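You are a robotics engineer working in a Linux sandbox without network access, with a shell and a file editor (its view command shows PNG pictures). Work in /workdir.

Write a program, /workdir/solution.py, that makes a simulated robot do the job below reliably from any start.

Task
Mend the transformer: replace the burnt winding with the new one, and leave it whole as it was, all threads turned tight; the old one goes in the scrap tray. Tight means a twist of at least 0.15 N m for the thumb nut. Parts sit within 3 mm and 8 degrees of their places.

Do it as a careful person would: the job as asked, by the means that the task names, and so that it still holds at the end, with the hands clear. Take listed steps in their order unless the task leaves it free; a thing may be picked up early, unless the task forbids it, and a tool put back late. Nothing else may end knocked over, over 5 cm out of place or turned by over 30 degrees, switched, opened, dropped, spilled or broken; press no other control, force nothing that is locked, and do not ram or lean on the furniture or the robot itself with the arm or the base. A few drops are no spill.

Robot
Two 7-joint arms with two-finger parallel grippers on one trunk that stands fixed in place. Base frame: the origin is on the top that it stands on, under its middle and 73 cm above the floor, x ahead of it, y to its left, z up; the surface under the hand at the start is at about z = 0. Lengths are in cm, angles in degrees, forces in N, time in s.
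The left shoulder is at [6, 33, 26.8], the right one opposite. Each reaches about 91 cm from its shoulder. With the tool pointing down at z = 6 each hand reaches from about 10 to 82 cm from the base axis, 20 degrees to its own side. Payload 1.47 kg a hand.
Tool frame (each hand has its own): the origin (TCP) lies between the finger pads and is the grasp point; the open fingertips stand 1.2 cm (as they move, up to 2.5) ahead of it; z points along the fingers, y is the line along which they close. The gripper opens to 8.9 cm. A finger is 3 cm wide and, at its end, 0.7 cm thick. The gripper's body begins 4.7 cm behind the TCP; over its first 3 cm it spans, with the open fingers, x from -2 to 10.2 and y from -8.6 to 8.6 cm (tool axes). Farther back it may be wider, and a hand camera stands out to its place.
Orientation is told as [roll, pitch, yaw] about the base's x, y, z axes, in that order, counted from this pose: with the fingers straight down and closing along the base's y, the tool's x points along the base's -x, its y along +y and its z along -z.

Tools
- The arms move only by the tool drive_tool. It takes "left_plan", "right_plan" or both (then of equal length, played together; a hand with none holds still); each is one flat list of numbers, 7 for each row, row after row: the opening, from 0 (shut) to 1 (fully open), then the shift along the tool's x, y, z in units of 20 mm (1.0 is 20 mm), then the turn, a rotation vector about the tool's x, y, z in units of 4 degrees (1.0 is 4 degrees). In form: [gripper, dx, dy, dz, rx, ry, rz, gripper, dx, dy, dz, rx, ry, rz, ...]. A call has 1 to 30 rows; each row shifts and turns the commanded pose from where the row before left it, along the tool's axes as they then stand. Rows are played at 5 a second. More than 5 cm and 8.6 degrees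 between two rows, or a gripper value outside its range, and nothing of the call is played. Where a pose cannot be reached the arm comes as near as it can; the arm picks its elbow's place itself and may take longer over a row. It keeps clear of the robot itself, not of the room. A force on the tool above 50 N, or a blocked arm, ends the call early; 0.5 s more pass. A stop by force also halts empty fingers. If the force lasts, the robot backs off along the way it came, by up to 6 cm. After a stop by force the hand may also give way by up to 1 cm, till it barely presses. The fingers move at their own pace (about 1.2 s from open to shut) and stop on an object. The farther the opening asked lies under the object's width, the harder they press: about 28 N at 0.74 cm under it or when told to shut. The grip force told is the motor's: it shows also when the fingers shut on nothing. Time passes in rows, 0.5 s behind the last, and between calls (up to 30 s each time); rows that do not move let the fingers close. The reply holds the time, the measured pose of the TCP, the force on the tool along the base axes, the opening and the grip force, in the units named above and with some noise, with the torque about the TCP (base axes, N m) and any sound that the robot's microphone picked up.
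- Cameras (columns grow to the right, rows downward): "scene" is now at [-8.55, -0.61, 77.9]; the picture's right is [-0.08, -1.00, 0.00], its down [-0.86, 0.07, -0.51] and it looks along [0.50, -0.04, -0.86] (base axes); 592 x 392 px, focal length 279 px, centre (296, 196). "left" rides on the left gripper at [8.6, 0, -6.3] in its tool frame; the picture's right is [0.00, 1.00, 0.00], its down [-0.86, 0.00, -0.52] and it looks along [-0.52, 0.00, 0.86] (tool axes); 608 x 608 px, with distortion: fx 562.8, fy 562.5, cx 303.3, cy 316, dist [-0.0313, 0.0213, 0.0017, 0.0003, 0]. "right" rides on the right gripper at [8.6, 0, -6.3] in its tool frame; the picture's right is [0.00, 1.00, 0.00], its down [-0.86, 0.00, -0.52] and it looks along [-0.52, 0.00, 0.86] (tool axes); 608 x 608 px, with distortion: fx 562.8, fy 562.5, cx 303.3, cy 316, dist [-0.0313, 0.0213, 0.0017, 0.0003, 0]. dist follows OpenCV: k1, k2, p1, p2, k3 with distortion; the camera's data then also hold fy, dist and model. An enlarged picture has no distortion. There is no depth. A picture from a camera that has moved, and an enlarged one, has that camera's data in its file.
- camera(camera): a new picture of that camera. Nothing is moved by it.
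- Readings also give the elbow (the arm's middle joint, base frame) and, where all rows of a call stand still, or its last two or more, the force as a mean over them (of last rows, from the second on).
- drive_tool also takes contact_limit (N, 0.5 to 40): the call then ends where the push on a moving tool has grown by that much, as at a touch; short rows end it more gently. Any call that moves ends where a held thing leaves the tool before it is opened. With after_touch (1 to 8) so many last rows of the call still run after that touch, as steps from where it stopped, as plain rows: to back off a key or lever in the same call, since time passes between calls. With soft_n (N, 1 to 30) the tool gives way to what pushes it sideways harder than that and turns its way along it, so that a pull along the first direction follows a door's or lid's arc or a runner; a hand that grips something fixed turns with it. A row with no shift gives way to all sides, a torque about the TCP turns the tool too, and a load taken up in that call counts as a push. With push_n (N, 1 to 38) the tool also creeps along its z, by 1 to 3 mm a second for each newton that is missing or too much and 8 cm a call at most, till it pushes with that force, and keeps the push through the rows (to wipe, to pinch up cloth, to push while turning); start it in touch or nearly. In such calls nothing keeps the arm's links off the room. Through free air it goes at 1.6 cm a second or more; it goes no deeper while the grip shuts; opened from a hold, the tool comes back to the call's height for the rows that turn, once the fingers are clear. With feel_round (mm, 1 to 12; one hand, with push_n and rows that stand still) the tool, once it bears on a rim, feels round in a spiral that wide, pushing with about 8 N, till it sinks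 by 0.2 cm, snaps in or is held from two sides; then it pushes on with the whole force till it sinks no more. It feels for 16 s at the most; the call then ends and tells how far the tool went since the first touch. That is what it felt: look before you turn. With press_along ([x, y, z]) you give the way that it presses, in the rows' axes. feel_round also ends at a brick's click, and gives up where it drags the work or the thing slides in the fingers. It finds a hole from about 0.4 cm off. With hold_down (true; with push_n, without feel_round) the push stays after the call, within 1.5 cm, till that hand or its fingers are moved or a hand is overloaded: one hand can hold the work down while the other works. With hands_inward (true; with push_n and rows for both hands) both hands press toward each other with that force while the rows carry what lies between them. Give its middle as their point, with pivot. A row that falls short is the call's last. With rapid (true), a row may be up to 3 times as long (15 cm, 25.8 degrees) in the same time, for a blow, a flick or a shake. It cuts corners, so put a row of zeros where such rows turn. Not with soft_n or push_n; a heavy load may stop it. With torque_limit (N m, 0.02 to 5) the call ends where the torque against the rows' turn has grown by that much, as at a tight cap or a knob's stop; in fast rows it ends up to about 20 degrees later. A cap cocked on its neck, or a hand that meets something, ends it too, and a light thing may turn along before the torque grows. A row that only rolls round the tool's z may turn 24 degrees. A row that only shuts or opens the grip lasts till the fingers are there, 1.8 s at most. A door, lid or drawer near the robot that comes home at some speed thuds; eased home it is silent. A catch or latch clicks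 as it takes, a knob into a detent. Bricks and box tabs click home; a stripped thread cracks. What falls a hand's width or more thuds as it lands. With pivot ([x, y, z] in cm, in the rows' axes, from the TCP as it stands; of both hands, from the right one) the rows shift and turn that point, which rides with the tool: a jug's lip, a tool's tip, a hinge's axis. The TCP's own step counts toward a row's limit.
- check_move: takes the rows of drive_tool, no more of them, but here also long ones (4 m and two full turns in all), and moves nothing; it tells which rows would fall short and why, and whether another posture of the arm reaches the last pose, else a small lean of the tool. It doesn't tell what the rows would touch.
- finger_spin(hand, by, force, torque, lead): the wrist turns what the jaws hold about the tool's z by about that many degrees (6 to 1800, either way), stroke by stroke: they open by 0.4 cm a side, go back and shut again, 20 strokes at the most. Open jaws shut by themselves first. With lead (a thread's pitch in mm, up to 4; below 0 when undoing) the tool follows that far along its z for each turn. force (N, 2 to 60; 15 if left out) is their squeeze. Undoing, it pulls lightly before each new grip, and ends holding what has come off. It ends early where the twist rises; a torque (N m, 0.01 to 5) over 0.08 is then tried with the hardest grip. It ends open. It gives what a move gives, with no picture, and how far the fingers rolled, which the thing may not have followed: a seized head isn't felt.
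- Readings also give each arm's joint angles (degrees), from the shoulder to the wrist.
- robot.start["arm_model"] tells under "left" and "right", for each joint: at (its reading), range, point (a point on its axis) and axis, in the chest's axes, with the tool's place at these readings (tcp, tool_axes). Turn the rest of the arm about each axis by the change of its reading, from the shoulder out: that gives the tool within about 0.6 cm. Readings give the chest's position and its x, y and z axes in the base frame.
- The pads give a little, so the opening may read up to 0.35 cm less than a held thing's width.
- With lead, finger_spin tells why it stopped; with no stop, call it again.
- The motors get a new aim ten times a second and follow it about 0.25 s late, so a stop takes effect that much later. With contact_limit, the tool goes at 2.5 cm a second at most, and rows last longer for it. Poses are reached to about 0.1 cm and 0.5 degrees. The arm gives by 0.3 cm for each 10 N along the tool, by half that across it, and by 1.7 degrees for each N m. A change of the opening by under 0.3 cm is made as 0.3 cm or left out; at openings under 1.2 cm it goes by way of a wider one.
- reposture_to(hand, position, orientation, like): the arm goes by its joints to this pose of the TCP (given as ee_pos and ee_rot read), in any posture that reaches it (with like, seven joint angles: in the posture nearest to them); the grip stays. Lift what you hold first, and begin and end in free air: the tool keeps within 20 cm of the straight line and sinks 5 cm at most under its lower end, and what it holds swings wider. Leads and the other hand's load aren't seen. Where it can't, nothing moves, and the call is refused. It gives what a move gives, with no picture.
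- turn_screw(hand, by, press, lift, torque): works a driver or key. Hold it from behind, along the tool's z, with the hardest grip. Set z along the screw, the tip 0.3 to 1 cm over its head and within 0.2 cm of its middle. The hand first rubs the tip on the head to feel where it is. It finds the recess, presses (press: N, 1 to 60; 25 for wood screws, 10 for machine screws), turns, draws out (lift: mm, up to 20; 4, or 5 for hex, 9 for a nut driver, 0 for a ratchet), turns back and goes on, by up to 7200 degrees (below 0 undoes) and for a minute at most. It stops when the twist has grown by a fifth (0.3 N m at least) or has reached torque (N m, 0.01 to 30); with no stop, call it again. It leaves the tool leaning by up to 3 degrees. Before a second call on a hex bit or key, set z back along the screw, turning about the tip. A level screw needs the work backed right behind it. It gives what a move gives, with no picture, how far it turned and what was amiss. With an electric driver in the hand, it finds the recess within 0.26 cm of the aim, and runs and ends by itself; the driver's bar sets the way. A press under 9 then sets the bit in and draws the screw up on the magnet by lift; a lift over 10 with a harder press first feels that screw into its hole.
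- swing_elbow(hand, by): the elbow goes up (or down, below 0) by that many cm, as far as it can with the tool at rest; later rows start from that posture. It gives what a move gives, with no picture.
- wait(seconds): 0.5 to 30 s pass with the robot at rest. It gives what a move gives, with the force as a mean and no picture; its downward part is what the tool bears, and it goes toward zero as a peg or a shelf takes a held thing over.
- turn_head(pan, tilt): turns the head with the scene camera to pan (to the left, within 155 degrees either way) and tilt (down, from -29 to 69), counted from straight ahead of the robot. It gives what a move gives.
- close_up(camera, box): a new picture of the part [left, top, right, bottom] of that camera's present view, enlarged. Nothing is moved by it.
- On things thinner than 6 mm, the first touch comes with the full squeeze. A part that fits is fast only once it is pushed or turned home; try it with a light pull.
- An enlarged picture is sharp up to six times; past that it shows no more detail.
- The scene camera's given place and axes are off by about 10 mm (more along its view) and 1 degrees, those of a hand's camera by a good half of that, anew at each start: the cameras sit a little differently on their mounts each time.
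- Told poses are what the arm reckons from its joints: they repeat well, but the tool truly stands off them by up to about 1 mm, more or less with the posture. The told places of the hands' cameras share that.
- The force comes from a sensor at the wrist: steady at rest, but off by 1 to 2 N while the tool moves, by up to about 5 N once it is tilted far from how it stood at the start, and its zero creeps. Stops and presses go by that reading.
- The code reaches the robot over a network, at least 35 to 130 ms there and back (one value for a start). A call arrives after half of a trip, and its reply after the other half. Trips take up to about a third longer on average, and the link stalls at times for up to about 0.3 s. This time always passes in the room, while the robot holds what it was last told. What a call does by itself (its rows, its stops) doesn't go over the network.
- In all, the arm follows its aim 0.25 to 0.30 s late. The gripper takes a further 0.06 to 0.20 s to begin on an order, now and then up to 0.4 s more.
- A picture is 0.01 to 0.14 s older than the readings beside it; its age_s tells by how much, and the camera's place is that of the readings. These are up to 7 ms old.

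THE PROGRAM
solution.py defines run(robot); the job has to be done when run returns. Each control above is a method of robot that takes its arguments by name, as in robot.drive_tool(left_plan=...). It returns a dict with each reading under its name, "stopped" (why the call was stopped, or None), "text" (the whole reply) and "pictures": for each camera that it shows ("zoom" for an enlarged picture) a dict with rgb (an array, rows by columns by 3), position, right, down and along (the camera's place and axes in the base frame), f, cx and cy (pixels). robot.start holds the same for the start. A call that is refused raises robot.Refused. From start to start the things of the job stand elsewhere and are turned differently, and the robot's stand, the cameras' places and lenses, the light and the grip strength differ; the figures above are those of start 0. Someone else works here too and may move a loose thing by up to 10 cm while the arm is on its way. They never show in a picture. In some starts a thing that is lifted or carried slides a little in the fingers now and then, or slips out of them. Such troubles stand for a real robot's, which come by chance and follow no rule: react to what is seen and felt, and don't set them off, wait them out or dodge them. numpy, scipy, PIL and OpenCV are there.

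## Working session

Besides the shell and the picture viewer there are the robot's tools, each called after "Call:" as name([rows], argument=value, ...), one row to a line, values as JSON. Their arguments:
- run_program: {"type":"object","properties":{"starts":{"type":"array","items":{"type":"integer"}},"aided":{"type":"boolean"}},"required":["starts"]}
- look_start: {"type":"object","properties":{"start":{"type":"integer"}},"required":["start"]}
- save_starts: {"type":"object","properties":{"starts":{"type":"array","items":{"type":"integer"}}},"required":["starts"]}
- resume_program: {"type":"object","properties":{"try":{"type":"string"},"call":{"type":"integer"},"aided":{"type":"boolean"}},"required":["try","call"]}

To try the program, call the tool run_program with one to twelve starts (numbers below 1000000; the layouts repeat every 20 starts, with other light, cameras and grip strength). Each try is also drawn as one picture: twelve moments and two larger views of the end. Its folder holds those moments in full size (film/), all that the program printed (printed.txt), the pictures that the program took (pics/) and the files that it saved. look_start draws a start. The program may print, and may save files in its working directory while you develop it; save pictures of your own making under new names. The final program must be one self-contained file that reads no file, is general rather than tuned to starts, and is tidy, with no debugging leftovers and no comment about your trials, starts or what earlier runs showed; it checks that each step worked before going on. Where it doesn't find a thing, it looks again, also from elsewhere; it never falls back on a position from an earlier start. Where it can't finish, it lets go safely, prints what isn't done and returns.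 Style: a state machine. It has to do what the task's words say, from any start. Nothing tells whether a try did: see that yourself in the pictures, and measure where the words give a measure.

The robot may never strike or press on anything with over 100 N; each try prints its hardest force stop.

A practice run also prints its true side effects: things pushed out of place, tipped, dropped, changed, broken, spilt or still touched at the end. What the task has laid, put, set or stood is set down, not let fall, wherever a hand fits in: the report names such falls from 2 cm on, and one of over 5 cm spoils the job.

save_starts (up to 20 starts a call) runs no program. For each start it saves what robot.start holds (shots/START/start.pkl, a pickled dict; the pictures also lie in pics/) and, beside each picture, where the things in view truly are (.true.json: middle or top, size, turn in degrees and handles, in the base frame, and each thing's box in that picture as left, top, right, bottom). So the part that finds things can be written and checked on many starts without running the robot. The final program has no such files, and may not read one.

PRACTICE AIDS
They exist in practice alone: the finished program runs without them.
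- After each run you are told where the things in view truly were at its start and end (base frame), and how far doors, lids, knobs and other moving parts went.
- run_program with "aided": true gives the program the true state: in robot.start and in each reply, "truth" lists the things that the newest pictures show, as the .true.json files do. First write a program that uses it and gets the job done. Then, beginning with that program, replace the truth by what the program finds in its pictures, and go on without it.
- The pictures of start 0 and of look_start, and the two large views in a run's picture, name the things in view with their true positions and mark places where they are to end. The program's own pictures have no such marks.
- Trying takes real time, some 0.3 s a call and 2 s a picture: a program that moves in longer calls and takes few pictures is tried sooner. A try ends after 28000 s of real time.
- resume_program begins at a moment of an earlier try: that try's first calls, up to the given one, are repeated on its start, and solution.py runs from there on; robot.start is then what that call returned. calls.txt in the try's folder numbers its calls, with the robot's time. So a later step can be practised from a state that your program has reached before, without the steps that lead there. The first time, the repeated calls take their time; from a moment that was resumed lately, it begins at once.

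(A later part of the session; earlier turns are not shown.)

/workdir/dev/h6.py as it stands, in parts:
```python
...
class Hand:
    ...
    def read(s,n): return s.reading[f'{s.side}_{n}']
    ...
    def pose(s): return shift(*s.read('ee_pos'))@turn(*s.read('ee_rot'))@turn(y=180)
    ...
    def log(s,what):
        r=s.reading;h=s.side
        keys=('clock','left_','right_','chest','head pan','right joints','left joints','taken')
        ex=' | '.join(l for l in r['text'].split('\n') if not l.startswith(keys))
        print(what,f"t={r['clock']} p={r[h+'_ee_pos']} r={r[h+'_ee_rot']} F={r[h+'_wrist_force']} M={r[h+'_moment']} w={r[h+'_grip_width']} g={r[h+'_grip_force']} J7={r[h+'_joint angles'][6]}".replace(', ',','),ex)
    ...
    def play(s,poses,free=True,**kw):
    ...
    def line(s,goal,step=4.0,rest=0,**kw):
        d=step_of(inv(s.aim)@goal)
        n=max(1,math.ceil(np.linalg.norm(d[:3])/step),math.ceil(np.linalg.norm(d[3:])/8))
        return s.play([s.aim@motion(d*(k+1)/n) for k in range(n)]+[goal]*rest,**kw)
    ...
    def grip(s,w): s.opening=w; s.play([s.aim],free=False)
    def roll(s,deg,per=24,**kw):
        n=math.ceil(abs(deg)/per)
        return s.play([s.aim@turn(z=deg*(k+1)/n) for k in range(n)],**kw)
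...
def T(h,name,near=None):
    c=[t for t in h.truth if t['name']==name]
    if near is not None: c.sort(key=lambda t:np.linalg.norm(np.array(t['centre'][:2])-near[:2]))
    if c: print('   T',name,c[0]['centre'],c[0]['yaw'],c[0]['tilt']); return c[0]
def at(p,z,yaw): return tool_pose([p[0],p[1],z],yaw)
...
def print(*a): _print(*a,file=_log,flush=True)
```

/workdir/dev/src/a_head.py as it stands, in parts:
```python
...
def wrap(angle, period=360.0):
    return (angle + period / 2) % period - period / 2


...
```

```bash
cd /workdir && cat > dev/e9.py <<'EOF'
def run(robot):
    h=Hand(robot,'right'); h.n=300; h.opening=0
    def mean(n=8):
        m=[robot.wait(seconds=0.5)['right_moment'][2] for k in range(n)]
        return np.mean(m),np.std(m)
    def rep(k,n=5):
        m=mean(n)
        r=robot.camera(camera='right'); h.truth=r['truth']; t=T(h,'thumb nut',p); f=T(h,'transformer frame')
        print('###',k,'hand',h.read('ee_rot')[2],'nut',t['yaw'],'w',h.width,'g',h.read('grip_force'),'M %.3f sd %.3f'%m,f['yaw'],f['centre'],h.pose[2,3],h.reading['stopped'],[l for l in h.reading['text'].split('\n') if 'sound' in l or 'rolled' in l])
        return t['yaw']
    p=c+[0,-6,0]
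    y=rep('start')
    h.grip(1.5); rep('1.5'); h.grip(0.8); rep('0.8')
    for per,deg in ((4,12),(12,12),(20,20),(20,20),(8,40),(24,48)):
        h.grip(3.8); h.line(at(p,12.25,-105+wrap(y+90,30)),rest=2); h.grip(0)
        h.roll(deg,per=per,free=False); y=rep((per,deg))
    for k in range(4):
        h.grip(3.8); h.line(at(p,12.3,-105+wrap(y+90,30)),rest=2)
        h.reading=robot.finger_spin(hand='right',by=30,force=60,torque=1.0); h.aim=h.pose; y=rep('spin',1)
EOF
cat dev/src/a_head.py dev/h6.py dev/e9.py > solution.py
```

```text
(no output)
```

Call:
resume_program(try="015_start1", call=344, aided=true)

```text
start 1: the program ran to its end; ended at 457 s after 100 calls; force stops 0; side effects: none; picture: runs/016_start1/film.png
truly, at the start (base frame, cm): copper coil middle [30.8, 5.2, 5.1], turned -90.0 degrees; new winding middle [26.9, 16.8, 1.7], turned 74.0 degrees; red insulating collar middle [30.8, 0.8, 6.3], turned -90.0 degrees; upper ferrite core middle [30.8, 3.0, 6.8], turned -90.0 degrees; clamp bar middle [30.8, 3.0, 9.1], turned -90.0 degrees; thumb nut middle [30.8, 9.0, 10.3], turned -90.0 degrees; thumb nut middle [30.8, -3.0, 10.3], turned -90.0 degrees; burnt winding middle [30.8, 0.8, 5.1], turned -90.0 degrees; scrap top [29.0, -17.7, 0.4], turned 170.0 degrees; transformer frame middle [30.8, 3.0, 5.3], turned -90.0 degrees; leaflet middle [55.4, -5.5, 13.3], turned -89.0 degrees; scrap tray middle [29.0, -17.7, 1.3], turned 170.0 degrees
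truly, at the end (base frame, cm): copper coil middle [30.8, 5.2, 5.1], turned -90.0 degrees; new winding middle [26.9, 16.8, 1.7], turned 74.0 degrees; red insulating collar middle [30.8, 0.8, 6.3], turned -90.0 degrees; upper ferrite core middle [30.8, 3.0, 6.8], turned -90.0 degrees; clamp bar middle [30.8, 3.0, 9.1], turned -90.0 degrees; thumb nut middle [30.8, 9.0, 10.3], turned -90.0 degrees; thumb nut middle [30.8, -3.0, 10.3], turned -116.0 degrees; burnt winding middle [30.8, 0.8, 5.1], turned -90.0 degrees; transformer frame middle [30.8, 3.0, 5.3], turned -90.0 degrees; scrap tray middle [29.0, -17.7, 1.3], turned 170.0 degrees; leaflet middle [55.4, -5.5, 13.3], turned -89.0 degrees
```

```bash
cd /workdir; grep "###" runs/016_start1/log.txt | cut -c1-460 | tail -42
```

```text
### start hand -128.7 nut -110.0 w 2.52 g 28.5 M 0.104 sd 0.019 -90.0 [30.8, 3.0, 5.3] 12.34 None []
### 1.5 hand -128.7 nut -111.0 w 2.52 g 28.1 M 0.126 sd 0.021 -90.0 [30.8, 3.0, 5.3] 12.34 None []
### 0.8 hand -128.7 nut -111.0 w 2.52 g 28.2 M 0.120 sd 0.036 -90.0 [30.8, 3.0, 5.3] 12.33 None []
### (4, 12) hand -106.9 nut -112.0 w 2.56 g 28.2 M 0.094 sd 0.036 -90.0 [30.8, 3.0, 5.3] 12.25 None []
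### (12, 12) hand -108.7 nut -114.0 w 2.56 g 27.6 M 0.106 sd 0.038 -90.0 [30.8, 3.0, 5.3] 12.18 None []
### (20, 20) hand -118.9 nut -114.0 w 2.56 g 27.1 M 0.028 sd 0.050 -90.0 [30.8, 3.0, 5.3] 12.15 None []
### (20, 20) hand -118.8 nut -114.0 w 2.56 g 27.8 M 0.050 sd 0.036 -90.0 [30.8, 3.0, 5.3] 12.15 None []
### (8, 40) hand -138.6 nut -115.0 w 2.56 g 27.7 M 0.136 sd 0.033 -90.0 [30.8, 3.0, 5.3] 12.3 None []
### (24, 48) hand -147.8 nut -115.0 w 2.6 g 27.9 M 0.008 sd 0.047 -90.0 [30.8, 3.0, 5.3] 12.27 None []
### spin hand -129.7 nut -115.0 w 3.8 g 0.1 M 0.000 sd 0.000 -90.0 [30.8, 3.0, 5.3] 12.25 None ['fingers rolled: 30.0']
### spin hand -130.0 nut -115.0 w 3.84 g 0.0 M 0.000 sd 0.000 -90.0 [30.8, 3.0, 5.3] 12.34 None ['fingers rolled: 30.0']
### spin hand -130.2 nut -116.0 w 3.8 g 0.1 M 0.000 sd 0.000 -90.0 [30.8, 3.0, 5.3] 12.27 None ['fingers rolled: 30.0']
### spin hand -131.1 nut -116.0 w 3.84 g 0.0 M 0.010 sd 0.000 -90.0 [30.8, 3.0, 5.3] 12.35 None ['fingers rolled: 30.0']
```

```bash
cd /workdir && cat > dev/e9.py <<'EOF'
def run(robot):
    h=Hand(robot,'right'); h.n=300; h.opening=0
    p=c+[0,-6,0]
    def rep(k):
        r=robot.camera(camera='right'); h.truth=r['truth']; t=T(h,'thumb nut',p); f=T(h,'transformer frame')
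        print('###',k,'hand',h.read('ee_rot')[2],'nut past',wrap(-90-t['yaw']),'w',h.width,'M',h.read('moment')[2],h.read('wrist_force'),f['yaw'],f['centre'],h.pose[2,3].round(2),[l for l in h.reading['text'].split('\n') if 'sound' in l or 'rolled' in l or 'stopped' in l])
        return wrap(-90-t['yaw'])
    def loosen():
        for k in range(4):
            h.grip(3.8); h.line(at(p,12.2,-105),rest=2); h.grip(0)
            r=robot.camera(camera='right'); h.truth=r['truth']; y=wrap(-90-T(h,'thumb nut',p)['yaw'])
            h.roll(-(y+30),per=8,free=False)
            r=robot.camera(camera='right'); h.truth=r['truth']; y=wrap(-90-T(h,'thumb nut',p)['yaw'])
            if y<-20: break
        h.grip(3.8); return y
    for z,tq,f in ((12.3,0.2,15),(12.3,0.3,30),(12.15,0.3,60),(12.3,0.6,60)):
        y=loosen(); h.line(at(p,z,-105-y),rest=2)
        h.reading=robot.finger_spin(hand='right',by=150,force=f,torque=tq,lead=1.0); h.aim=h.pose; rep(('spin',z,tq,f))
    for z,dx,w,per,tilt in ((12.15,0,0,8,0),(12.6,0,0,8,0),(12.9,0,0,8,0),(12.3,0,2.1,8,0),(12.3,0,0,24,0),(12.3,0,0,2,0)):
        y=loosen(); h.line(at(p,z,-105-y),rest=2); h.grip(w)
        h.roll(-y,per=8,free=False); h.roll(60,per=per,free=False); rep(('own',z,dx,w,per))
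EOF
cat dev/src/a_head.py dev/h6.py dev/e9.py > solution.py
```

```text
(no output)
```

Call:
resume_program(try="015_start1", call=344, aided=true)

```text
start 1: the program ran to its end; ended at 574 s after 160 calls; force stops 0; side effects: lt nut2 is still touched; picture: runs/017_start1/film.png
truly, at the start (base frame, cm): copper coil middle [30.8, 5.2, 5.1], turned -90.0 degrees; new winding middle [26.9, 16.8, 1.7], turned 74.0 degrees; red insulating collar middle [30.8, 0.8, 6.3], turned -90.0 degrees; upper ferrite core middle [30.8, 3.0, 6.8], turned -90.0 degrees; clamp bar middle [30.8, 3.0, 9.1], turned -90.0 degrees; thumb nut middle [30.8, 9.0, 10.3], turned -90.0 degrees; thumb nut middle [30.8, -3.0, 10.3], turned -90.0 degrees; burnt winding middle [30.8, 0.8, 5.1], turned -90.0 degrees; scrap top [29.0, -17.7, 0.4], turned 170.0 degrees; transformer frame middle [30.8, 3.0, 5.3], turned -90.0 degrees; leaflet middle [55.4, -5.5, 13.3], turned -89.0 degrees; scrap tray middle [29.0, -17.7, 1.3], turned 170.0 degrees
truly, at the end (base frame, cm): copper coil middle [30.8, 5.2, 5.1], turned -90.0 degrees; new winding middle [26.9, 16.8, 1.7], turned 74.0 degrees; red insulating collar middle [30.8, 0.8, 6.3], turned -90.0 degrees; upper ferrite core middle [30.8, 3.0, 6.8], turned -90.0 degrees; clamp bar middle [30.8, 3.0, 9.1], turned -90.0 degrees; thumb nut middle [30.7, -3.0, 10.3], turned -115.0 degrees; burnt winding middle [30.8, 0.8, 5.1], turned -90.0 degrees; transformer frame middle [30.8, 3.0, 5.3], turned -90.0 degrees; scrap tray middle [29.0, -17.7, 1.3], turned 170.0 degrees
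```

```bash
cd /workdir; grep "###" runs/017_start1/log.txt | cut -c1-460 | tail -42
```

```text
### ('spin', 12.3, 0.2, 15) hand -92.6 nut past 17.0 w 3.84 M 0.0 [0.2, 0.1, 0.1] -90.0 [30.8, 3.0, 5.3] 12.29 ['fingers rolled: 30.0', 'stopped: the twist at the wrist rose to the torque asked for']
### ('spin', 12.3, 0.3, 30) hand -95.6 nut past 20.0 w 3.84 M 0.01 [0.2, -0.2, 0.1] -90.0 [30.8, 3.0, 5.3] 12.17 ['fingers rolled: 47.0', 'stopped: the twist at the wrist rose to the torque asked for']
### ('spin', 12.15, 0.3, 60) hand -97.8 nut past 21.0 w 3.8 M 0.0 [0.1, -0.1, 0.1] -90.0 [30.8, 3.0, 5.3] 12.11 ['fingers rolled: 47.0', 'stopped: the twist at the wrist rose to the torque asked for']
### ('spin', 12.3, 0.6, 60) hand 136.1 nut past 22.0 w 3.88 M 0.01 [0.0, -0.3, 0.1] -90.0 [30.8, 3.0, 5.3] 12.27 ['fingers rolled: 150.0']
### ('own', 12.15, 0, 0, 8) hand -164.5 nut past 23.0 w 2.56 M 0.28 [1.2, -1.2, 0.3] -90.0 [30.8, 3.0, 5.3] 12.14 []
### ('own', 12.6, 0, 0, 8) hand -164.7 nut past 21.0 w 2.56 M 0.07 [0.6, 0.8, 0.4] -90.0 [30.8, 3.0, 5.3] 12.53 []
### ('own', 12.9, 0, 0, 8) hand -164.4 nut past 21.0 w 2.56 M 0.29 [0.3, -1.2, 0.3] -90.0 [30.8, 3.0, 5.3] 12.9 []
### ('own', 12.3, 0, 2.1, 8) hand -164.7 nut past 18.0 w 2.6 M 0.04 [0.9, 0.7, -2.4] -90.0 [30.8, 3.0, 5.3] 12.16 []
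### ('own', 12.3, 0, 0, 24) hand -164.4 nut past 23.0 w 2.56 M 0.31 [-1.0, -0.9, 1.2] -90.0 [30.8, 3.0, 5.3] 12.32 []
### ('own', 12.3, 0, 0, 2) hand -164.5 nut past 25.0 w 2.56 M 0.27 [1.1, 0.0, -1.7] -90.0 [30.8, 3.0, 5.3] 12.15 []
```

```bash
cd /workdir && cat > dev/e9.py <<'EOF'
def run(robot):
    h=Hand(robot,'right'); h.n=300; h.opening=0
    p=c+[0,-6,0]
    def nut():
        r=robot.camera(camera='right'); h.truth=r['truth']; return wrap(-90-T(h,'thumb nut',p)['yaw'])
    def series(n):
        out=[h.read('moment')[2]]
        for k in range(n): h.play([h.aim],free=False); out.append(h.read('moment')[2])
        return out
    y=nut()
    h.grip(3.8); h.line(at(p,12.2,-105-y),rest=2); h.grip(0); h.roll(-y,per=8,free=False)
    y=nut(); h.grip(3.8); h.line(at(p,12.2,-105-y),rest=2); h.grip(0)
    for k in range(9):
        h.roll(4,per=4,free=False); s=series(9); print('###',h.read('ee_rot')[2],nut(),h.width,s)
    for z,tq in ((12.1,.5),(12.1,.7),(12.1,.7),(12.3,.7)):
        h.grip(3.8); h.line(at(p,z,-130),rest=2)
        h.reading=robot.finger_spin(hand='right',by=60,force=45,torque=tq,lead=1.0); h.aim=h.pose; h.log('###spin'); print('###',nut())
EOF
cat dev/src/a_head.py dev/h6.py dev/e9.py > solution.py
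```

```text
(no output)
```

Call:
resume_program(try="015_start1", call=344, aided=true)

```text
start 1: the program ran to its end; ended at 464 s after 124 calls; force stops 0; side effects: none; picture: runs/018_start1/film.png
truly, at the start (base frame, cm): copper coil middle [30.8, 5.2, 5.1], turned -90.0 degrees; new winding middle [26.9, 16.8, 1.7], turned 74.0 degrees; red insulating collar middle [30.8, 0.8, 6.3], turned -90.0 degrees; upper ferrite core middle [30.8, 3.0, 6.8], turned -90.0 degrees; clamp bar middle [30.8, 3.0, 9.1], turned -90.0 degrees; thumb nut middle [30.8, 9.0, 10.3], turned -90.0 degrees; thumb nut middle [30.8, -3.0, 10.3], turned -90.0 degrees; burnt winding middle [30.8, 0.8, 5.1], turned -90.0 degrees; scrap top [29.0, -17.7, 0.4], turned 170.0 degrees; transformer frame middle [30.8, 3.0, 5.3], turned -90.0 degrees; leaflet middle [55.4, -5.5, 13.3], turned -89.0 degrees; scrap tray middle [29.0, -17.7, 1.3], turned 170.0 degrees
truly, at the end (base frame, cm): copper coil middle [30.8, 5.2, 5.1], turned -90.0 degrees; new winding middle [26.9, 16.8, 1.7], turned 74.0 degrees; red insulating collar middle [30.8, 0.8, 6.3], turned -90.0 degrees; upper ferrite core middle [30.8, 3.0, 6.8], turned -90.0 degrees; clamp bar middle [30.8, 3.0, 9.1], turned -90.0 degrees; thumb nut middle [30.7, -3.0, 10.3], turned -118.0 degrees; burnt winding middle [30.8, 0.8, 5.1], turned -90.0 degrees; transformer frame middle [30.8, 3.0, 5.3], turned -90.0 degrees; scrap tray middle [29.0, -17.7, 1.3], turned 170.0 degrees
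```

```bash
cd /workdir; grep "###" runs/018_start1/log.txt | cut -c1-260 | tail -42
```

```text
### -110.2 5.0 2.52 [0.14, 0.05, 0.07, 0.0, 0.01, 0.01, -0.01, -0.01, 0.02, 0.01]
### -113.9 9.0 2.52 [0.18, 0.09, 0.05, 0.03, 0.04, 0.04, 0.08, 0.0, 0.04, 0.02]
### -118.2 13.0 2.52 [0.15, 0.06, 0.14, 0.09, 0.1, 0.09, 0.02, 0.04, 0.04, 0.02]
### -121.8 16.0 2.52 [0.26, 0.16, 0.08, 0.09, 0.15, 0.06, 0.02, 0.06, 0.08, 0.08]
### -125.9 19.0 2.52 [0.29, 0.32, 0.12, 0.15, 0.14, 0.07, 0.04, 0.08, 0.08, 0.07]
### -130.0 22.0 2.52 [0.35, 0.2, 0.12, 0.15, 0.09, 0.09, 0.09, 0.09, 0.14, 0.11]
### -133.8 23.0 2.56 [0.3, 0.23, 0.15, 0.11, 0.09, 0.12, 0.09, 0.07, 0.11, 0.15]
### -137.8 23.0 2.56 [0.22, 0.19, 0.16, 0.09, 0.11, 0.15, 0.07, 0.07, 0.11, 0.09]
### -142.0 24.0 2.6 [0.17, 0.08, 0.09, 0.09, 0.03, 0.11, 0.05, 0.05, 0.04, 0.07]
###spin t=429.7 p=[30.83,-2.98,12.2] r=[0.0,-0.3,170.1] F=[0.0,-0.5,0.2] M=[0.07,0.01,0.0] w=3.8 g=0.1 J7=58.2 fingers rolled: 60.0 | strokes: 1
### 26.0
###spin t=440.9 p=[30.78,-2.97,12.2] r=[0.1,-0.2,169.6] F=[0.1,-0.6,0.4] M=[0.09,0.02,0.01] w=3.8 g=0.1 J7=58.7 fingers rolled: 60.0 | strokes: 1
### 27.0
###spin t=452.3 p=[30.74,-2.95,12.13] r=[0.0,0.3,170.3] F=[-0.2,-0.3,0.2] M=[0.05,-0.02,0.01] w=3.8 g=0.1 J7=58.3 fingers rolled: 60.0 | strokes: 1
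### 28.0
###spin t=463.6 p=[30.77,-3.03,12.31] r=[-0.1,0.0,170.0] F=[0.0,-0.4,0.3] M=[0.05,0.0,0.01] w=3.84 g=0.1 J7=57.9 fingers rolled: 60.0 | strokes: 1
### 28.0
```

```bash
cd /workdir; ls; ls dev dev/src runs; cat dev/src/a_head.py; cat dev/h6.py
```

```text
dev
pics
runs
shots
solution.py
start0
dev:
base.py
e1.py
e2.py
e3.py
e4.py
e5.py
e6.py
e7.py
e8.py
e9.py
h6.py
mont.py
src

dev/src:
a_head.py

runs:
002_start7
003_start1
004_start1
005_start1
006_start1
007_start1
008_start1
009_start1
010_start1
011_start1
012_start1
013_start1
014_start1
015_start1
016_start1
017_start1
018_start1
"""Mend the line output transformer: swap its burnt winding for the new one.

Lengths are in cm and angles in degrees; poses are 4 x 4 matrices in the base frame.
"""
import math
from dataclasses import dataclass, field

import cv2
import numpy as np
from scipy import ndimage
from scipy.spatial.transform import Rotation


class Setback(Exception):
    """A step did not work; the state machine looks again and retries."""


# ---------------------------------------------------------------- geometry

def wrap(angle, period=360.0):
    return (angle + period / 2) % period - period / 2


def shift(x=0.0, y=0.0, z=0.0):
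    pose = np.eye(4)
    pose[:3, 3] = x, y, z
    return pose


def turn(x=0.0, y=0.0, z=0.0):
    pose = np.eye(4)
    pose[:3, :3] = Rotation.from_euler("xyz", [x, y, z], degrees=True).as_matrix()
    return pose


def motion(step):
    """The pose for a shift and a rotation vector."""
    pose = shift(*step[:3])
    pose[:3, :3] = Rotation.from_rotvec(step[3:], degrees=True).as_matrix()
    return pose


def step_of(pose):
    return np.r_[pose[:3, 3], Rotation.from_matrix(pose[:3, :3]).as_rotvec(degrees=True)]


def inv(pose):
    return np.linalg.inv(pose)


def carry(pose, points):
    return np.asarray(points, float) @ pose[:3, :3].T + pose[:3, 3]


def heading(pose):
    return math.degrees(math.atan2(pose[1, 0], pose[0, 0]))


def lean(pose):
    return math.degrees(math.acos(np.clip(pose[2, 2], -1, 1)))


def gap(a, b):
    return float(np.linalg.norm(a[:3, 3] - b[:3, 3]))


def tool_pose(position, yaw, tilt=0.0):
    """Fingers down, turned by yaw, then tilted about the line along which they close."""
    return shift(*position) @ turn(z=yaw) @ turn(y=180 + tilt)


def tool_angles(pose):
    yaw = math.degrees(math.atan2(-pose[0, 1], pose[1, 1]))
    local = (turn(z=-yaw) @ pose)[:3, 2]
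    return yaw, math.degrees(math.atan2(-local[0], -local[2]))


def fingertip(opening):
    """How far the fingertips stand ahead of the TCP; they swing on 5.5 cm links."""
    return math.sqrt(5.5 ** 2 - (opening / 2 - 0.9) ** 2) - 3.0


import time,pickle
OPEN=8.9
class Hand:
    def __init__(s,robot,side):
        s.robot,s.side,s.reading=robot,side,robot.start
        s.aim=s.pose; s.opening=s.width
        s.shoulder=np.array([6,33 if side=='left' else -33,26.8]); s.n=0
    def read(s,n): return s.reading[f'{s.side}_{n}']
    @property
    def pose(s): return shift(*s.read('ee_pos'))@turn(*s.read('ee_rot'))@turn(y=180)
    @property
    def width(s): return s.read('grip_width')
    def log(s,what):
        r=s.reading;h=s.side
        keys=('clock','left_','right_','chest','head pan','right joints','left joints','taken')
        ex=' | '.join(l for l in r['text'].split('\n') if not l.startswith(keys))
        print(what,f"t={r['clock']} p={r[h+'_ee_pos']} r={r[h+'_ee_rot']} F={r[h+'_wrist_force']} M={r[h+'_moment']} w={r[h+'_grip_width']} g={r[h+'_grip_force']} J7={r[h+'_joint angles'][6]}".replace(', ',','),ex)
    def rows(s,poses,start):
        out=[]
        for p in poses:
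            d=step_of(inv(start)@p); start=p
            out+=[min(1,s.opening/OPEN),*(d[:3]/2),*(d[3:]/4)]
        return [float(v) for v in out]
    def play(s,poses,free=True,**kw):
        for i in range(0,len(poses),30):
            ch=poses[i:i+30]; start=s.aim
            s.reading=s.robot.drive_tool(**{s.side+'_plan':s.rows(ch,start)},**kw)
            s.aim=ch[-1]
            s.log(f"D{np.round(s.aim[:3,3],2)}{kw or ''}")
            if 'the measured one' in s.reading['text']: s.aim=s.pose; return False
            if s.reading['stopped']:
                path=[start]+ch
                fine=[a@motion(step_of(inv(a)@b)*t) for a,b in zip(path,path[1:]) for t in np.linspace(0,1,11)]
                m=s.pose
                s.aim=min(fine,key=lambda q:np.linalg.norm(step_of(inv(q)@m)*[1,1,1,.1,.1,.1]))
                return False
            if 'out of reach' in s.reading['text']: raise Setback('reach')
            if 'push_n' in kw: 
                s.aim=s.aim.copy(); s.aim[:3,3]=s.pose[:3,3]
            elif free: s.aim=s.aim@motion(0.5*step_of(inv(s.aim)@s.pose))
        return True
    def line(s,goal,step=4.0,rest=0,**kw):
        d=step_of(inv(s.aim)@goal)
        n=max(1,math.ceil(np.linalg.norm(d[:3])/step),math.ceil(np.linalg.norm(d[3:])/8))
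        return s.play([s.aim@motion(d*(k+1)/n) for k in range(n)]+[goal]*rest,**kw)
    def polar(s,pose):
        d=pose[:3,3]-s.shoulder; az=math.degrees(math.atan2(d[1],d[0])); yaw,tilt=tool_angles(pose)
        return np.array([math.hypot(d[0],d[1]),az,pose[2,3],wrap(az-yaw+180),tilt])
    def unpolar(s,q):
        r,az,z,wr,tilt=q
        return tool_pose([s.shoulder[0]+r*math.cos(math.radians(az)),s.shoulder[1]+r*math.sin(math.radians(az)),z],az-wr+180,tilt)
    def arc(s,goal):
        a,b=s.polar(s.aim),s.polar(goal); d=b-a
        n=max(1,math.ceil(np.linalg.norm([d[0],d[2],math.radians(d[1])*max(a[0],b[0])])/4),math.ceil(math.hypot(d[1]-d[3],d[4])/8))
        return s.play([s.unpolar(a+d*(k+1)/n) for k in range(n-1)]+[goal]*2)
    def grip(s,w): s.opening=w; s.play([s.aim],free=False)
    def roll(s,deg,per=24,**kw):
        n=math.ceil(abs(deg)/per)
        return s.play([s.aim@turn(z=deg*(k+1)/n) for k in range(n)],**kw)
    def up(s,dz,**kw): return s.line(shift(z=dz)@s.aim,**kw)
    def pic(s,tag):
        r=s.robot.camera(camera=s.side); s.n+=1
        pickle.dump(dict(pic=r['pictures'][s.side],pose=s.pose,width=s.width,truth=r['truth'],tag=tag),open(f'v{s.n:03d}_{tag}.pkl','wb'))
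        s.truth=r['truth']; return r
def T(h,name,near=None):
    c=[t for t in h.truth if t['name']==name]
    if near is not None: c.sort(key=lambda t:np.linalg.norm(np.array(t['centre'][:2])-near[:2]))
    if c: print('   T',name,c[0]['centre'],c[0]['yaw'],c[0]['tilt']); return c[0]
def at(p,z,yaw): return tool_pose([p[0],p[1],z],yaw)
def unscrew(h,p):
    az=math.degrees(math.atan2(p[1]+33,p[0]-6))
    h.opening=3.8
    h.arc(at(p,15.5,az+180-140)); h.pic('nut_hover')
    h.line(at(p,12.3,az+180-140),rest=1)
    for k in range(12):
        h.grip(0)
        h.roll(-280,free=False)
        h.up(0.4,free=False,rest=2)
        if h.read('wrist_force')[2]>-2.5: break
        h.opening=3.8; h.up(-0.4+0.078,free=False,rest=2)
        h.roll(280)
    h.up(2.5,step=0.7); h.pic('nut_held')
def put(h,p,z,yaw,w,name,top=17):
    h.arc(at(p,h.aim[2,3],yaw)); h.line(at(p,z+0.8,yaw)); h.pic('put_'+name)
    h.line(at(p,z-0.5,yaw),step=0.2,contact_limit=3)
    h.grip(w); h.line(at(p,z+5,yaw)); h.pic('parked_'+name); h.line(at(p,top,yaw))
def pick(h,p,z,yaw,w,name,lift,sq=0):
    h.opening=w; h.arc(at(p,17,yaw)); h.line(at(p,max(z+5,13.5 if z>6 else 0),yaw),rest=1); h.pic('hover_'+name)
    h.line(at(p,z,yaw),rest=1); h.pic('around_'+name); h.grip(sq)
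    h.up(2,step=0.5); h.line(at(p,lift,yaw)); h.pic('held_'+name)
c=np.array([30.8,3.0,0])
spots=dict(n1=c+[-13,-9,0],n2=c+[-12,-3,0],bar=c+[-12,10,0],core=c+[10.5,0,0],collar=c+[-18,-15,0])
_log=open('log.txt','w')
_print=print
def print(*a): _print(*a,file=_log,flush=True)
```

```bash
cd /workdir; cat dev/e6.py; cat dev/e7.py; cat shots/1/pics/*right*.true.json | head -150
```

```text
import time,pickle
OPEN=8.9
class Hand:
    def __init__(s,robot,side):
        s.robot,s.side,s.reading=robot,side,robot.start
        s.aim=s.pose; s.opening=s.width
        s.shoulder=np.array([6,33 if side=='left' else -33,26.8]); s.n=0
    def read(s,n): return s.reading[f'{s.side}_{n}']
    @property
    def pose(s): return shift(*s.read('ee_pos'))@turn(*s.read('ee_rot'))@turn(y=180)
    @property
    def width(s): return s.read('grip_width')
    def log(s,what):
        r=s.reading;h=s.side
        keys=('clock','left_','right_','chest','head pan','right joints','left joints','taken')
        ex=' | '.join(l for l in r['text'].split('\n') if not l.startswith(keys))
        print(what,f"t={r['clock']} p={r[h+'_ee_pos']} r={r[h+'_ee_rot']} F={r[h+'_wrist_force']} M={r[h+'_moment']} w={r[h+'_grip_width']} g={r[h+'_grip_force']} J7={r[h+'_joint angles'][6]}".replace(', ',','),ex)
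    def rows(s,poses,start):
        out=[]
        for p in poses:
            d=step_of(inv(start)@p); start=p
            out+=[min(1,s.opening/OPEN),*(d[:3]/2),*(d[3:]/4)]
        return [float(v) for v in out]
    def play(s,poses,free=True,**kw):
        for i in range(0,len(poses),30):
            ch=poses[i:i+30]; start=s.aim
            s.reading=s.robot.drive_tool(**{s.side+'_plan':s.rows(ch,start)},**kw)
            s.aim=ch[-1]
            s.log(f"D{np.round(s.aim[:3,3],2)}{kw or ''}")
            if s.reading['stopped']:
                path=[start]+ch
                fine=[a@motion(step_of(inv(a)@b)*t) for a,b in zip(path,path[1:]) for t in np.linspace(0,1,11)]
                m=s.pose
                s.aim=min(fine,key=lambda q:np.linalg.norm(step_of(inv(q)@m)*[1,1,1,.1,.1,.1]))
                return False
            if 'out of reach' in s.reading['text']: raise Setback('reach')
            if 'push_n' in kw: 
                s.aim=s.aim.copy(); s.aim[:3,3]=s.pose[:3,3]
            elif free: s.aim=s.aim@motion(0.5*step_of(inv(s.aim)@s.pose))
        return True
    def line(s,goal,step=4.0,rest=0,**kw):
        d=step_of(inv(s.aim)@goal)
        n=max(1,math.ceil(np.linalg.norm(d[:3])/step),math.ceil(np.linalg.norm(d[3:])/8))
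        return s.play([s.aim@motion(d*(k+1)/n) for k in range(n)]+[goal]*rest,**kw)
    def polar(s,pose):
        d=pose[:3,3]-s.shoulder; az=math.degrees(math.atan2(d[1],d[0])); yaw,tilt=tool_angles(pose)
        return np.array([math.hypot(d[0],d[1]),az,pose[2,3],wrap(az-yaw+180),tilt])
    def unpolar(s,q):
        r,az,z,wr,tilt=q
        return tool_pose([s.shoulder[0]+r*math.cos(math.radians(az)),s.shoulder[1]+r*math.sin(math.radians(az)),z],az-wr+180,tilt)
    def arc(s,goal):
        a,b=s.polar(s.aim),s.polar(goal); d=b-a
        n=max(1,math.ceil(np.linalg.norm([d[0],d[2],math.radians(d[1])*max(a[0],b[0])])/4),math.ceil(math.hypot(d[1]-d[3],d[4])/8))
        return s.play([s.unpolar(a+d*(k+1)/n) for k in range(n-1)]+[goal]*2)
    def grip(s,w): s.opening=w; s.play([s.aim],free=False)
    def roll(s,deg,per=24,**kw):
        n=math.ceil(abs(deg)/per)
        return s.play([s.aim@turn(z=deg*(k+1)/n) for k in range(n)],**kw)
    def up(s,dz,**kw): return s.line(shift(z=dz)@s.aim,**kw)
    def pic(s,tag):
        r=s.robot.camera(camera=s.side); s.n+=1
        pickle.dump(dict(pic=r['pictures'][s.side],pose=s.pose,width=s.width,truth=r['truth'],tag=tag),open(f'v{s.n:03d}_{tag}.pkl','wb'))
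        s.truth=r['truth']; return r
def T(h,name,near=None):
    c=[t for t in h.truth if t['name']==name]
    if near is not None: c.sort(key=lambda t:np.linalg.norm(np.array(t['centre'][:2])-near[:2]))
    if c: print('   T',name,c[0]['centre'],c[0]['yaw'],c[0]['tilt']); return c[0]
def at(p,z,yaw): return tool_pose([p[0],p[1],z],yaw)
def unscrew(h,p):
    az=math.degrees(math.atan2(p[1]+33,p[0]-6))
    h.opening=3.8
    h.arc(at(p,15.5,az+180-140)); h.pic('nut_hover')
    h.line(at(p,12.3,az+180-140),rest=1)
    for k in range(12):
        h.grip(0)
        h.roll(-280,free=False)
        h.up(0.4,free=False,rest=2)
        if h.read('wrist_force')[2]>-2.5: break
        h.opening=3.8; h.up(-0.4+0.078,free=False,rest=2)
        h.roll(280)
    h.up(2.5,step=0.7); h.pic('nut_held')
def put(h,p,z,yaw,w,name,top=17):
    h.arc(at(p,h.aim[2,3],yaw)); h.line(at(p,z+0.8,yaw)); h.pic('put_'+name)
    h.line(at(p,z-0.5,yaw),step=0.2,contact_limit=3)
    h.grip(w); h.line(at(p,z+5,yaw)); h.pic('parked_'+name); h.line(at(p,top,yaw))
def pick(h,p,z,yaw,w,name,lift,sq=0):
    h.opening=w; h.arc(at(p,17,yaw)); h.line(at(p,max(z+5,13.5 if z>6 else 0),yaw),rest=1); h.pic('hover_'+name)
    h.line(at(p,z,yaw),rest=1); h.pic('around_'+name); h.grip(sq)
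    h.up(2,step=0.5); h.line(at(p,lift,yaw)); h.pic('held_'+name)
c=np.array([30.8,3.0,0])
spots=dict(n1=c+[-13,-9,0],n2=c+[-12,-3,0],bar=c+[-12,10,0],core=c+[10.5,0,0],collar=c+[-18,-15,0])
def run(robot):
    h=Hand(robot,'right'); l=Hand(robot,'left')
    l.up(38-l.aim[2,3]); q=l.polar(l.aim); l.arc(l.unpolar([30,q[1],38,q[3],0])); l.arc(l.unpolar([30,50,38,q[3],0]))
    h.opening=8.9
    for k,(p,yaw,tilt) in enumerate([(c+[0,-1,26],-90,0),(c+[0,-1,20],180,0),(c+[0,1,20],120,0),(c+[0,1,20],-20,0),(c+[0,-6,22],-90,20),(c+[4,0,22],180,-20)]):
        h.arc(tool_pose(p,yaw,tilt)); h.pic('cal')
    unscrew(h,c+[0,-6,0]); put(h,spots['n1'],2.7,-90,4,'nut')
    unscrew(h,c+[0,6,0]); put(h,spots['n2'],2.7,-90,4,'nut')
    pick(h,c,8.6+fingertip(2),-90,3.4,'bar',16); put(h,spots['bar'],fingertip(2),-90,3.4,'bar')
    pick(h,c,7.3+fingertip(1.8),-90,3.4,'core',17); put(h,spots['core'],2.3+fingertip(1.8),-90,3.4,'core')
    w=c+[0,-2.2,0]
    pick(h,w,6.05+fingertip(4.8),-115,6.0,'collar',15); put(h,spots['collar'],0.15+fingertip(4.8),-115,6.0,'collar')
    pick(h,w,4.3+fingertip(5.2),-115,6.4,'burnt',16); put(h,np.array([29,-17.7]),1.3+fingertip(5.2),-115,6.4,'burnt')
    h.arc(at(w,15,-115)); h.pic('bare')
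    pick(h,np.array([26.9,16.8]),0.9+fingertip(5.2),-90,6.6,'new',16)
def trial(h,p,z,yaw,ztop,name,offs,feel=None):
    for o in offs:
        q=p+np.array([o[0],o[1],0])
        h.line(at(q,ztop+0.5,yaw),rest=1)
        h.line(at(q,z-0.4,yaw),step=0.2,contact_limit=5)
        print('### ',name,o,'err',np.round(h.pose[:2,3]-p[:2],2),'above seat %.2f'%(h.pose[2,3]-z))
        if h.pose[2,3]-z>0.25 and feel and o is offs[-2]:
            h.play([h.aim]*2,push_n=8,feel_round=4)
            print('### feel',np.round(h.pose[:2,3]-p[:2],2),'above seat %.2f'%(h.pose[2,3]-z))
        if o is not offs[-1]: h.line(at(h.aim[:2,3],ztop+0.5,yaw),step=0.5,free=False)
def run(robot):
    h=Hand(robot,'right'); h.opening=0; h.n=100
    w=c+[0,-2.2,0]
    offs=[(0.15,0),(0,0.25),(-0.35,0),(0.0,0.0)]
    z=3.4+0.9+fingertip(5.2)
    h.arc(at(w,16,-115)); h.line(at(w,z+4,-115)); h.pic('ins_new')
    trial(h,w,z,-115,z+1.7,'winding',offs,1); h.grip(6.4); h.line(at(w,14,-115)); h.pic('done_new'); T(h,'new winding')
    pick(h,spots['collar'],0.15+fingertip(4.8),-115,6.0,'collar2',15)
    z=6.05+fingertip(4.8)
    h.arc(at(w,15,-115)); h.line(at(w,z+2.5,-115)); h.pic('ins_collar')
    trial(h,w,z,-115,z+0.9,'collar',offs,1); h.grip(6.0); h.line(at(w,14,-115)); h.pic('done_collar'); T(h,'red insulating collar')
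    pick(h,np.array([41.4,3]),2.3+fingertip(1.8),-90,3.4,'core2',17)
    z=7.3+fingertip(1.8)
    h.arc(at(c,17,-90)); h.line(at(c,z+3.5,-90)); h.pic('ins_core')
    trial(h,c,z,-90,z+1.8,'core',offs,1); h.grip(3.4); h.line(at(c,15,-90)); h.pic('done_core'); T(h,'upper ferrite core')
    pick(h,spots['bar'],0.1+fingertip(2),-90,3.4,'bar2',16)
    z=8.7+fingertip(2)
    h.arc(at(c,16,-90)); h.line(at(c,z+3.5,-90)); h.pic('ins_bar')
    trial(h,c,z,-90,z+2.0,'bar',offs,1); h.grip(3.4); h.line(at(c,16,-90)); h.pic('done_bar'); T(h,'clamp bar')
    pick(h,np.array([18.9,0.1]),2.7,-90,4,'nut2',16)
    p=c+[0,6,0]; z=12.3+0.6; yaw=59+180+140
    h.arc(at(p,16,yaw)); h.line(at(p,z+2,yaw)); h.pic('ins_nut')
    trial(h,p,z,yaw,z+0.4,'nut',offs,1); h.pic('on_nut'); T(h,'thumb nut',p)
{"time_s": 0.0, "things": [{"name": "copper coil", "centre": [30.8, 5.2, 5.1], "size": [2.8, 2.8, 3.4], "yaw": -90.0, "tilt": 0, "foot_top_z": [3.4, 6.8]}, {"name": "new winding", "centre": [26.9, 16.8, 1.7], "size": [5.2, 5.2, 3.4], "yaw": 74.0, "tilt": 0, "foot_top_z": [0.0, 3.4]}, {"name": "red insulating collar", "centre": [30.8, 0.8, 6.3], "size": [4.8, 4.8, 0.8], "yaw": -90.0, "tilt": 0, "foot_top_z": [5.9, 6.7], "box": [579, 16, 623, 105]}, {"name": "upper ferrite core", "centre": [30.8, 3.0, 6.8], "size": [6.2, 1.8, 3.6], "yaw": -90.0, "tilt": 0, "foot_top_z": [5.0, 8.6]}, {"name": "clamp bar", "centre": [30.8, 3.0, 9.1], "size": [14.4, 2.0, 1.0], "yaw": -90.0, "tilt": 0, "foot_top_z": [8.6, 9.6], "box": [541, 45, 623, 89]}, {"name": "thumb nut", "centre": [30.8, 9.0, 10.3], "size": [2.6, 2.6, 1.4], "yaw": -90.0, "tilt": 0, "foot_top_z": [9.6, 11.0]}, {"name": "thumb nut", "centre": [30.8, -3.0, 10.3], "size": [2.6, 2.6, 1.4], "yaw": -90.0, "tilt": 0, "foot_top_z": [9.6, 11.0], "box": [552, 42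, 610, 98]}, {"name": "burnt winding", "centre": [30.8, 0.8, 5.1], "size": [5.2, 5.2, 3.4], "yaw": -90.0, "tilt": 0, "foot_top_z": [3.4, 6.8], "box": [561, 11, 623, 106]}, {"name": "scrap", "top": [29.0, -17.7, 0.4], "size": [9.4, 12.4], "yaw": 170.0}, {"name": "transformer frame", "centre": [30.8, 3.0, 5.3], "size": [17.0, 11.0, 10.6], "yaw": -90.0, "tilt": 0, "foot_top_z": [0.0, 10.6], "box": [468, -3, 623, 138]}, {"name": "leaflet", "centre": [55.4, -5.5, 13.3], "size": [42.0, 19.3, 26.5], "yaw": -89.0, "tilt": 0, "foot_top_z": [0.0, 26.5], "box": [142, 249, 624, 637]}, {"name": "scrap tray", "centre": [29.0, -17.7, 1.3], "size": [10.0, 13.0, 2.5], "yaw": 170.0, "tilt": 0, "foot_top_z": [0.0, 2.5], "box": [195, -3, 414, 114]}]}
```

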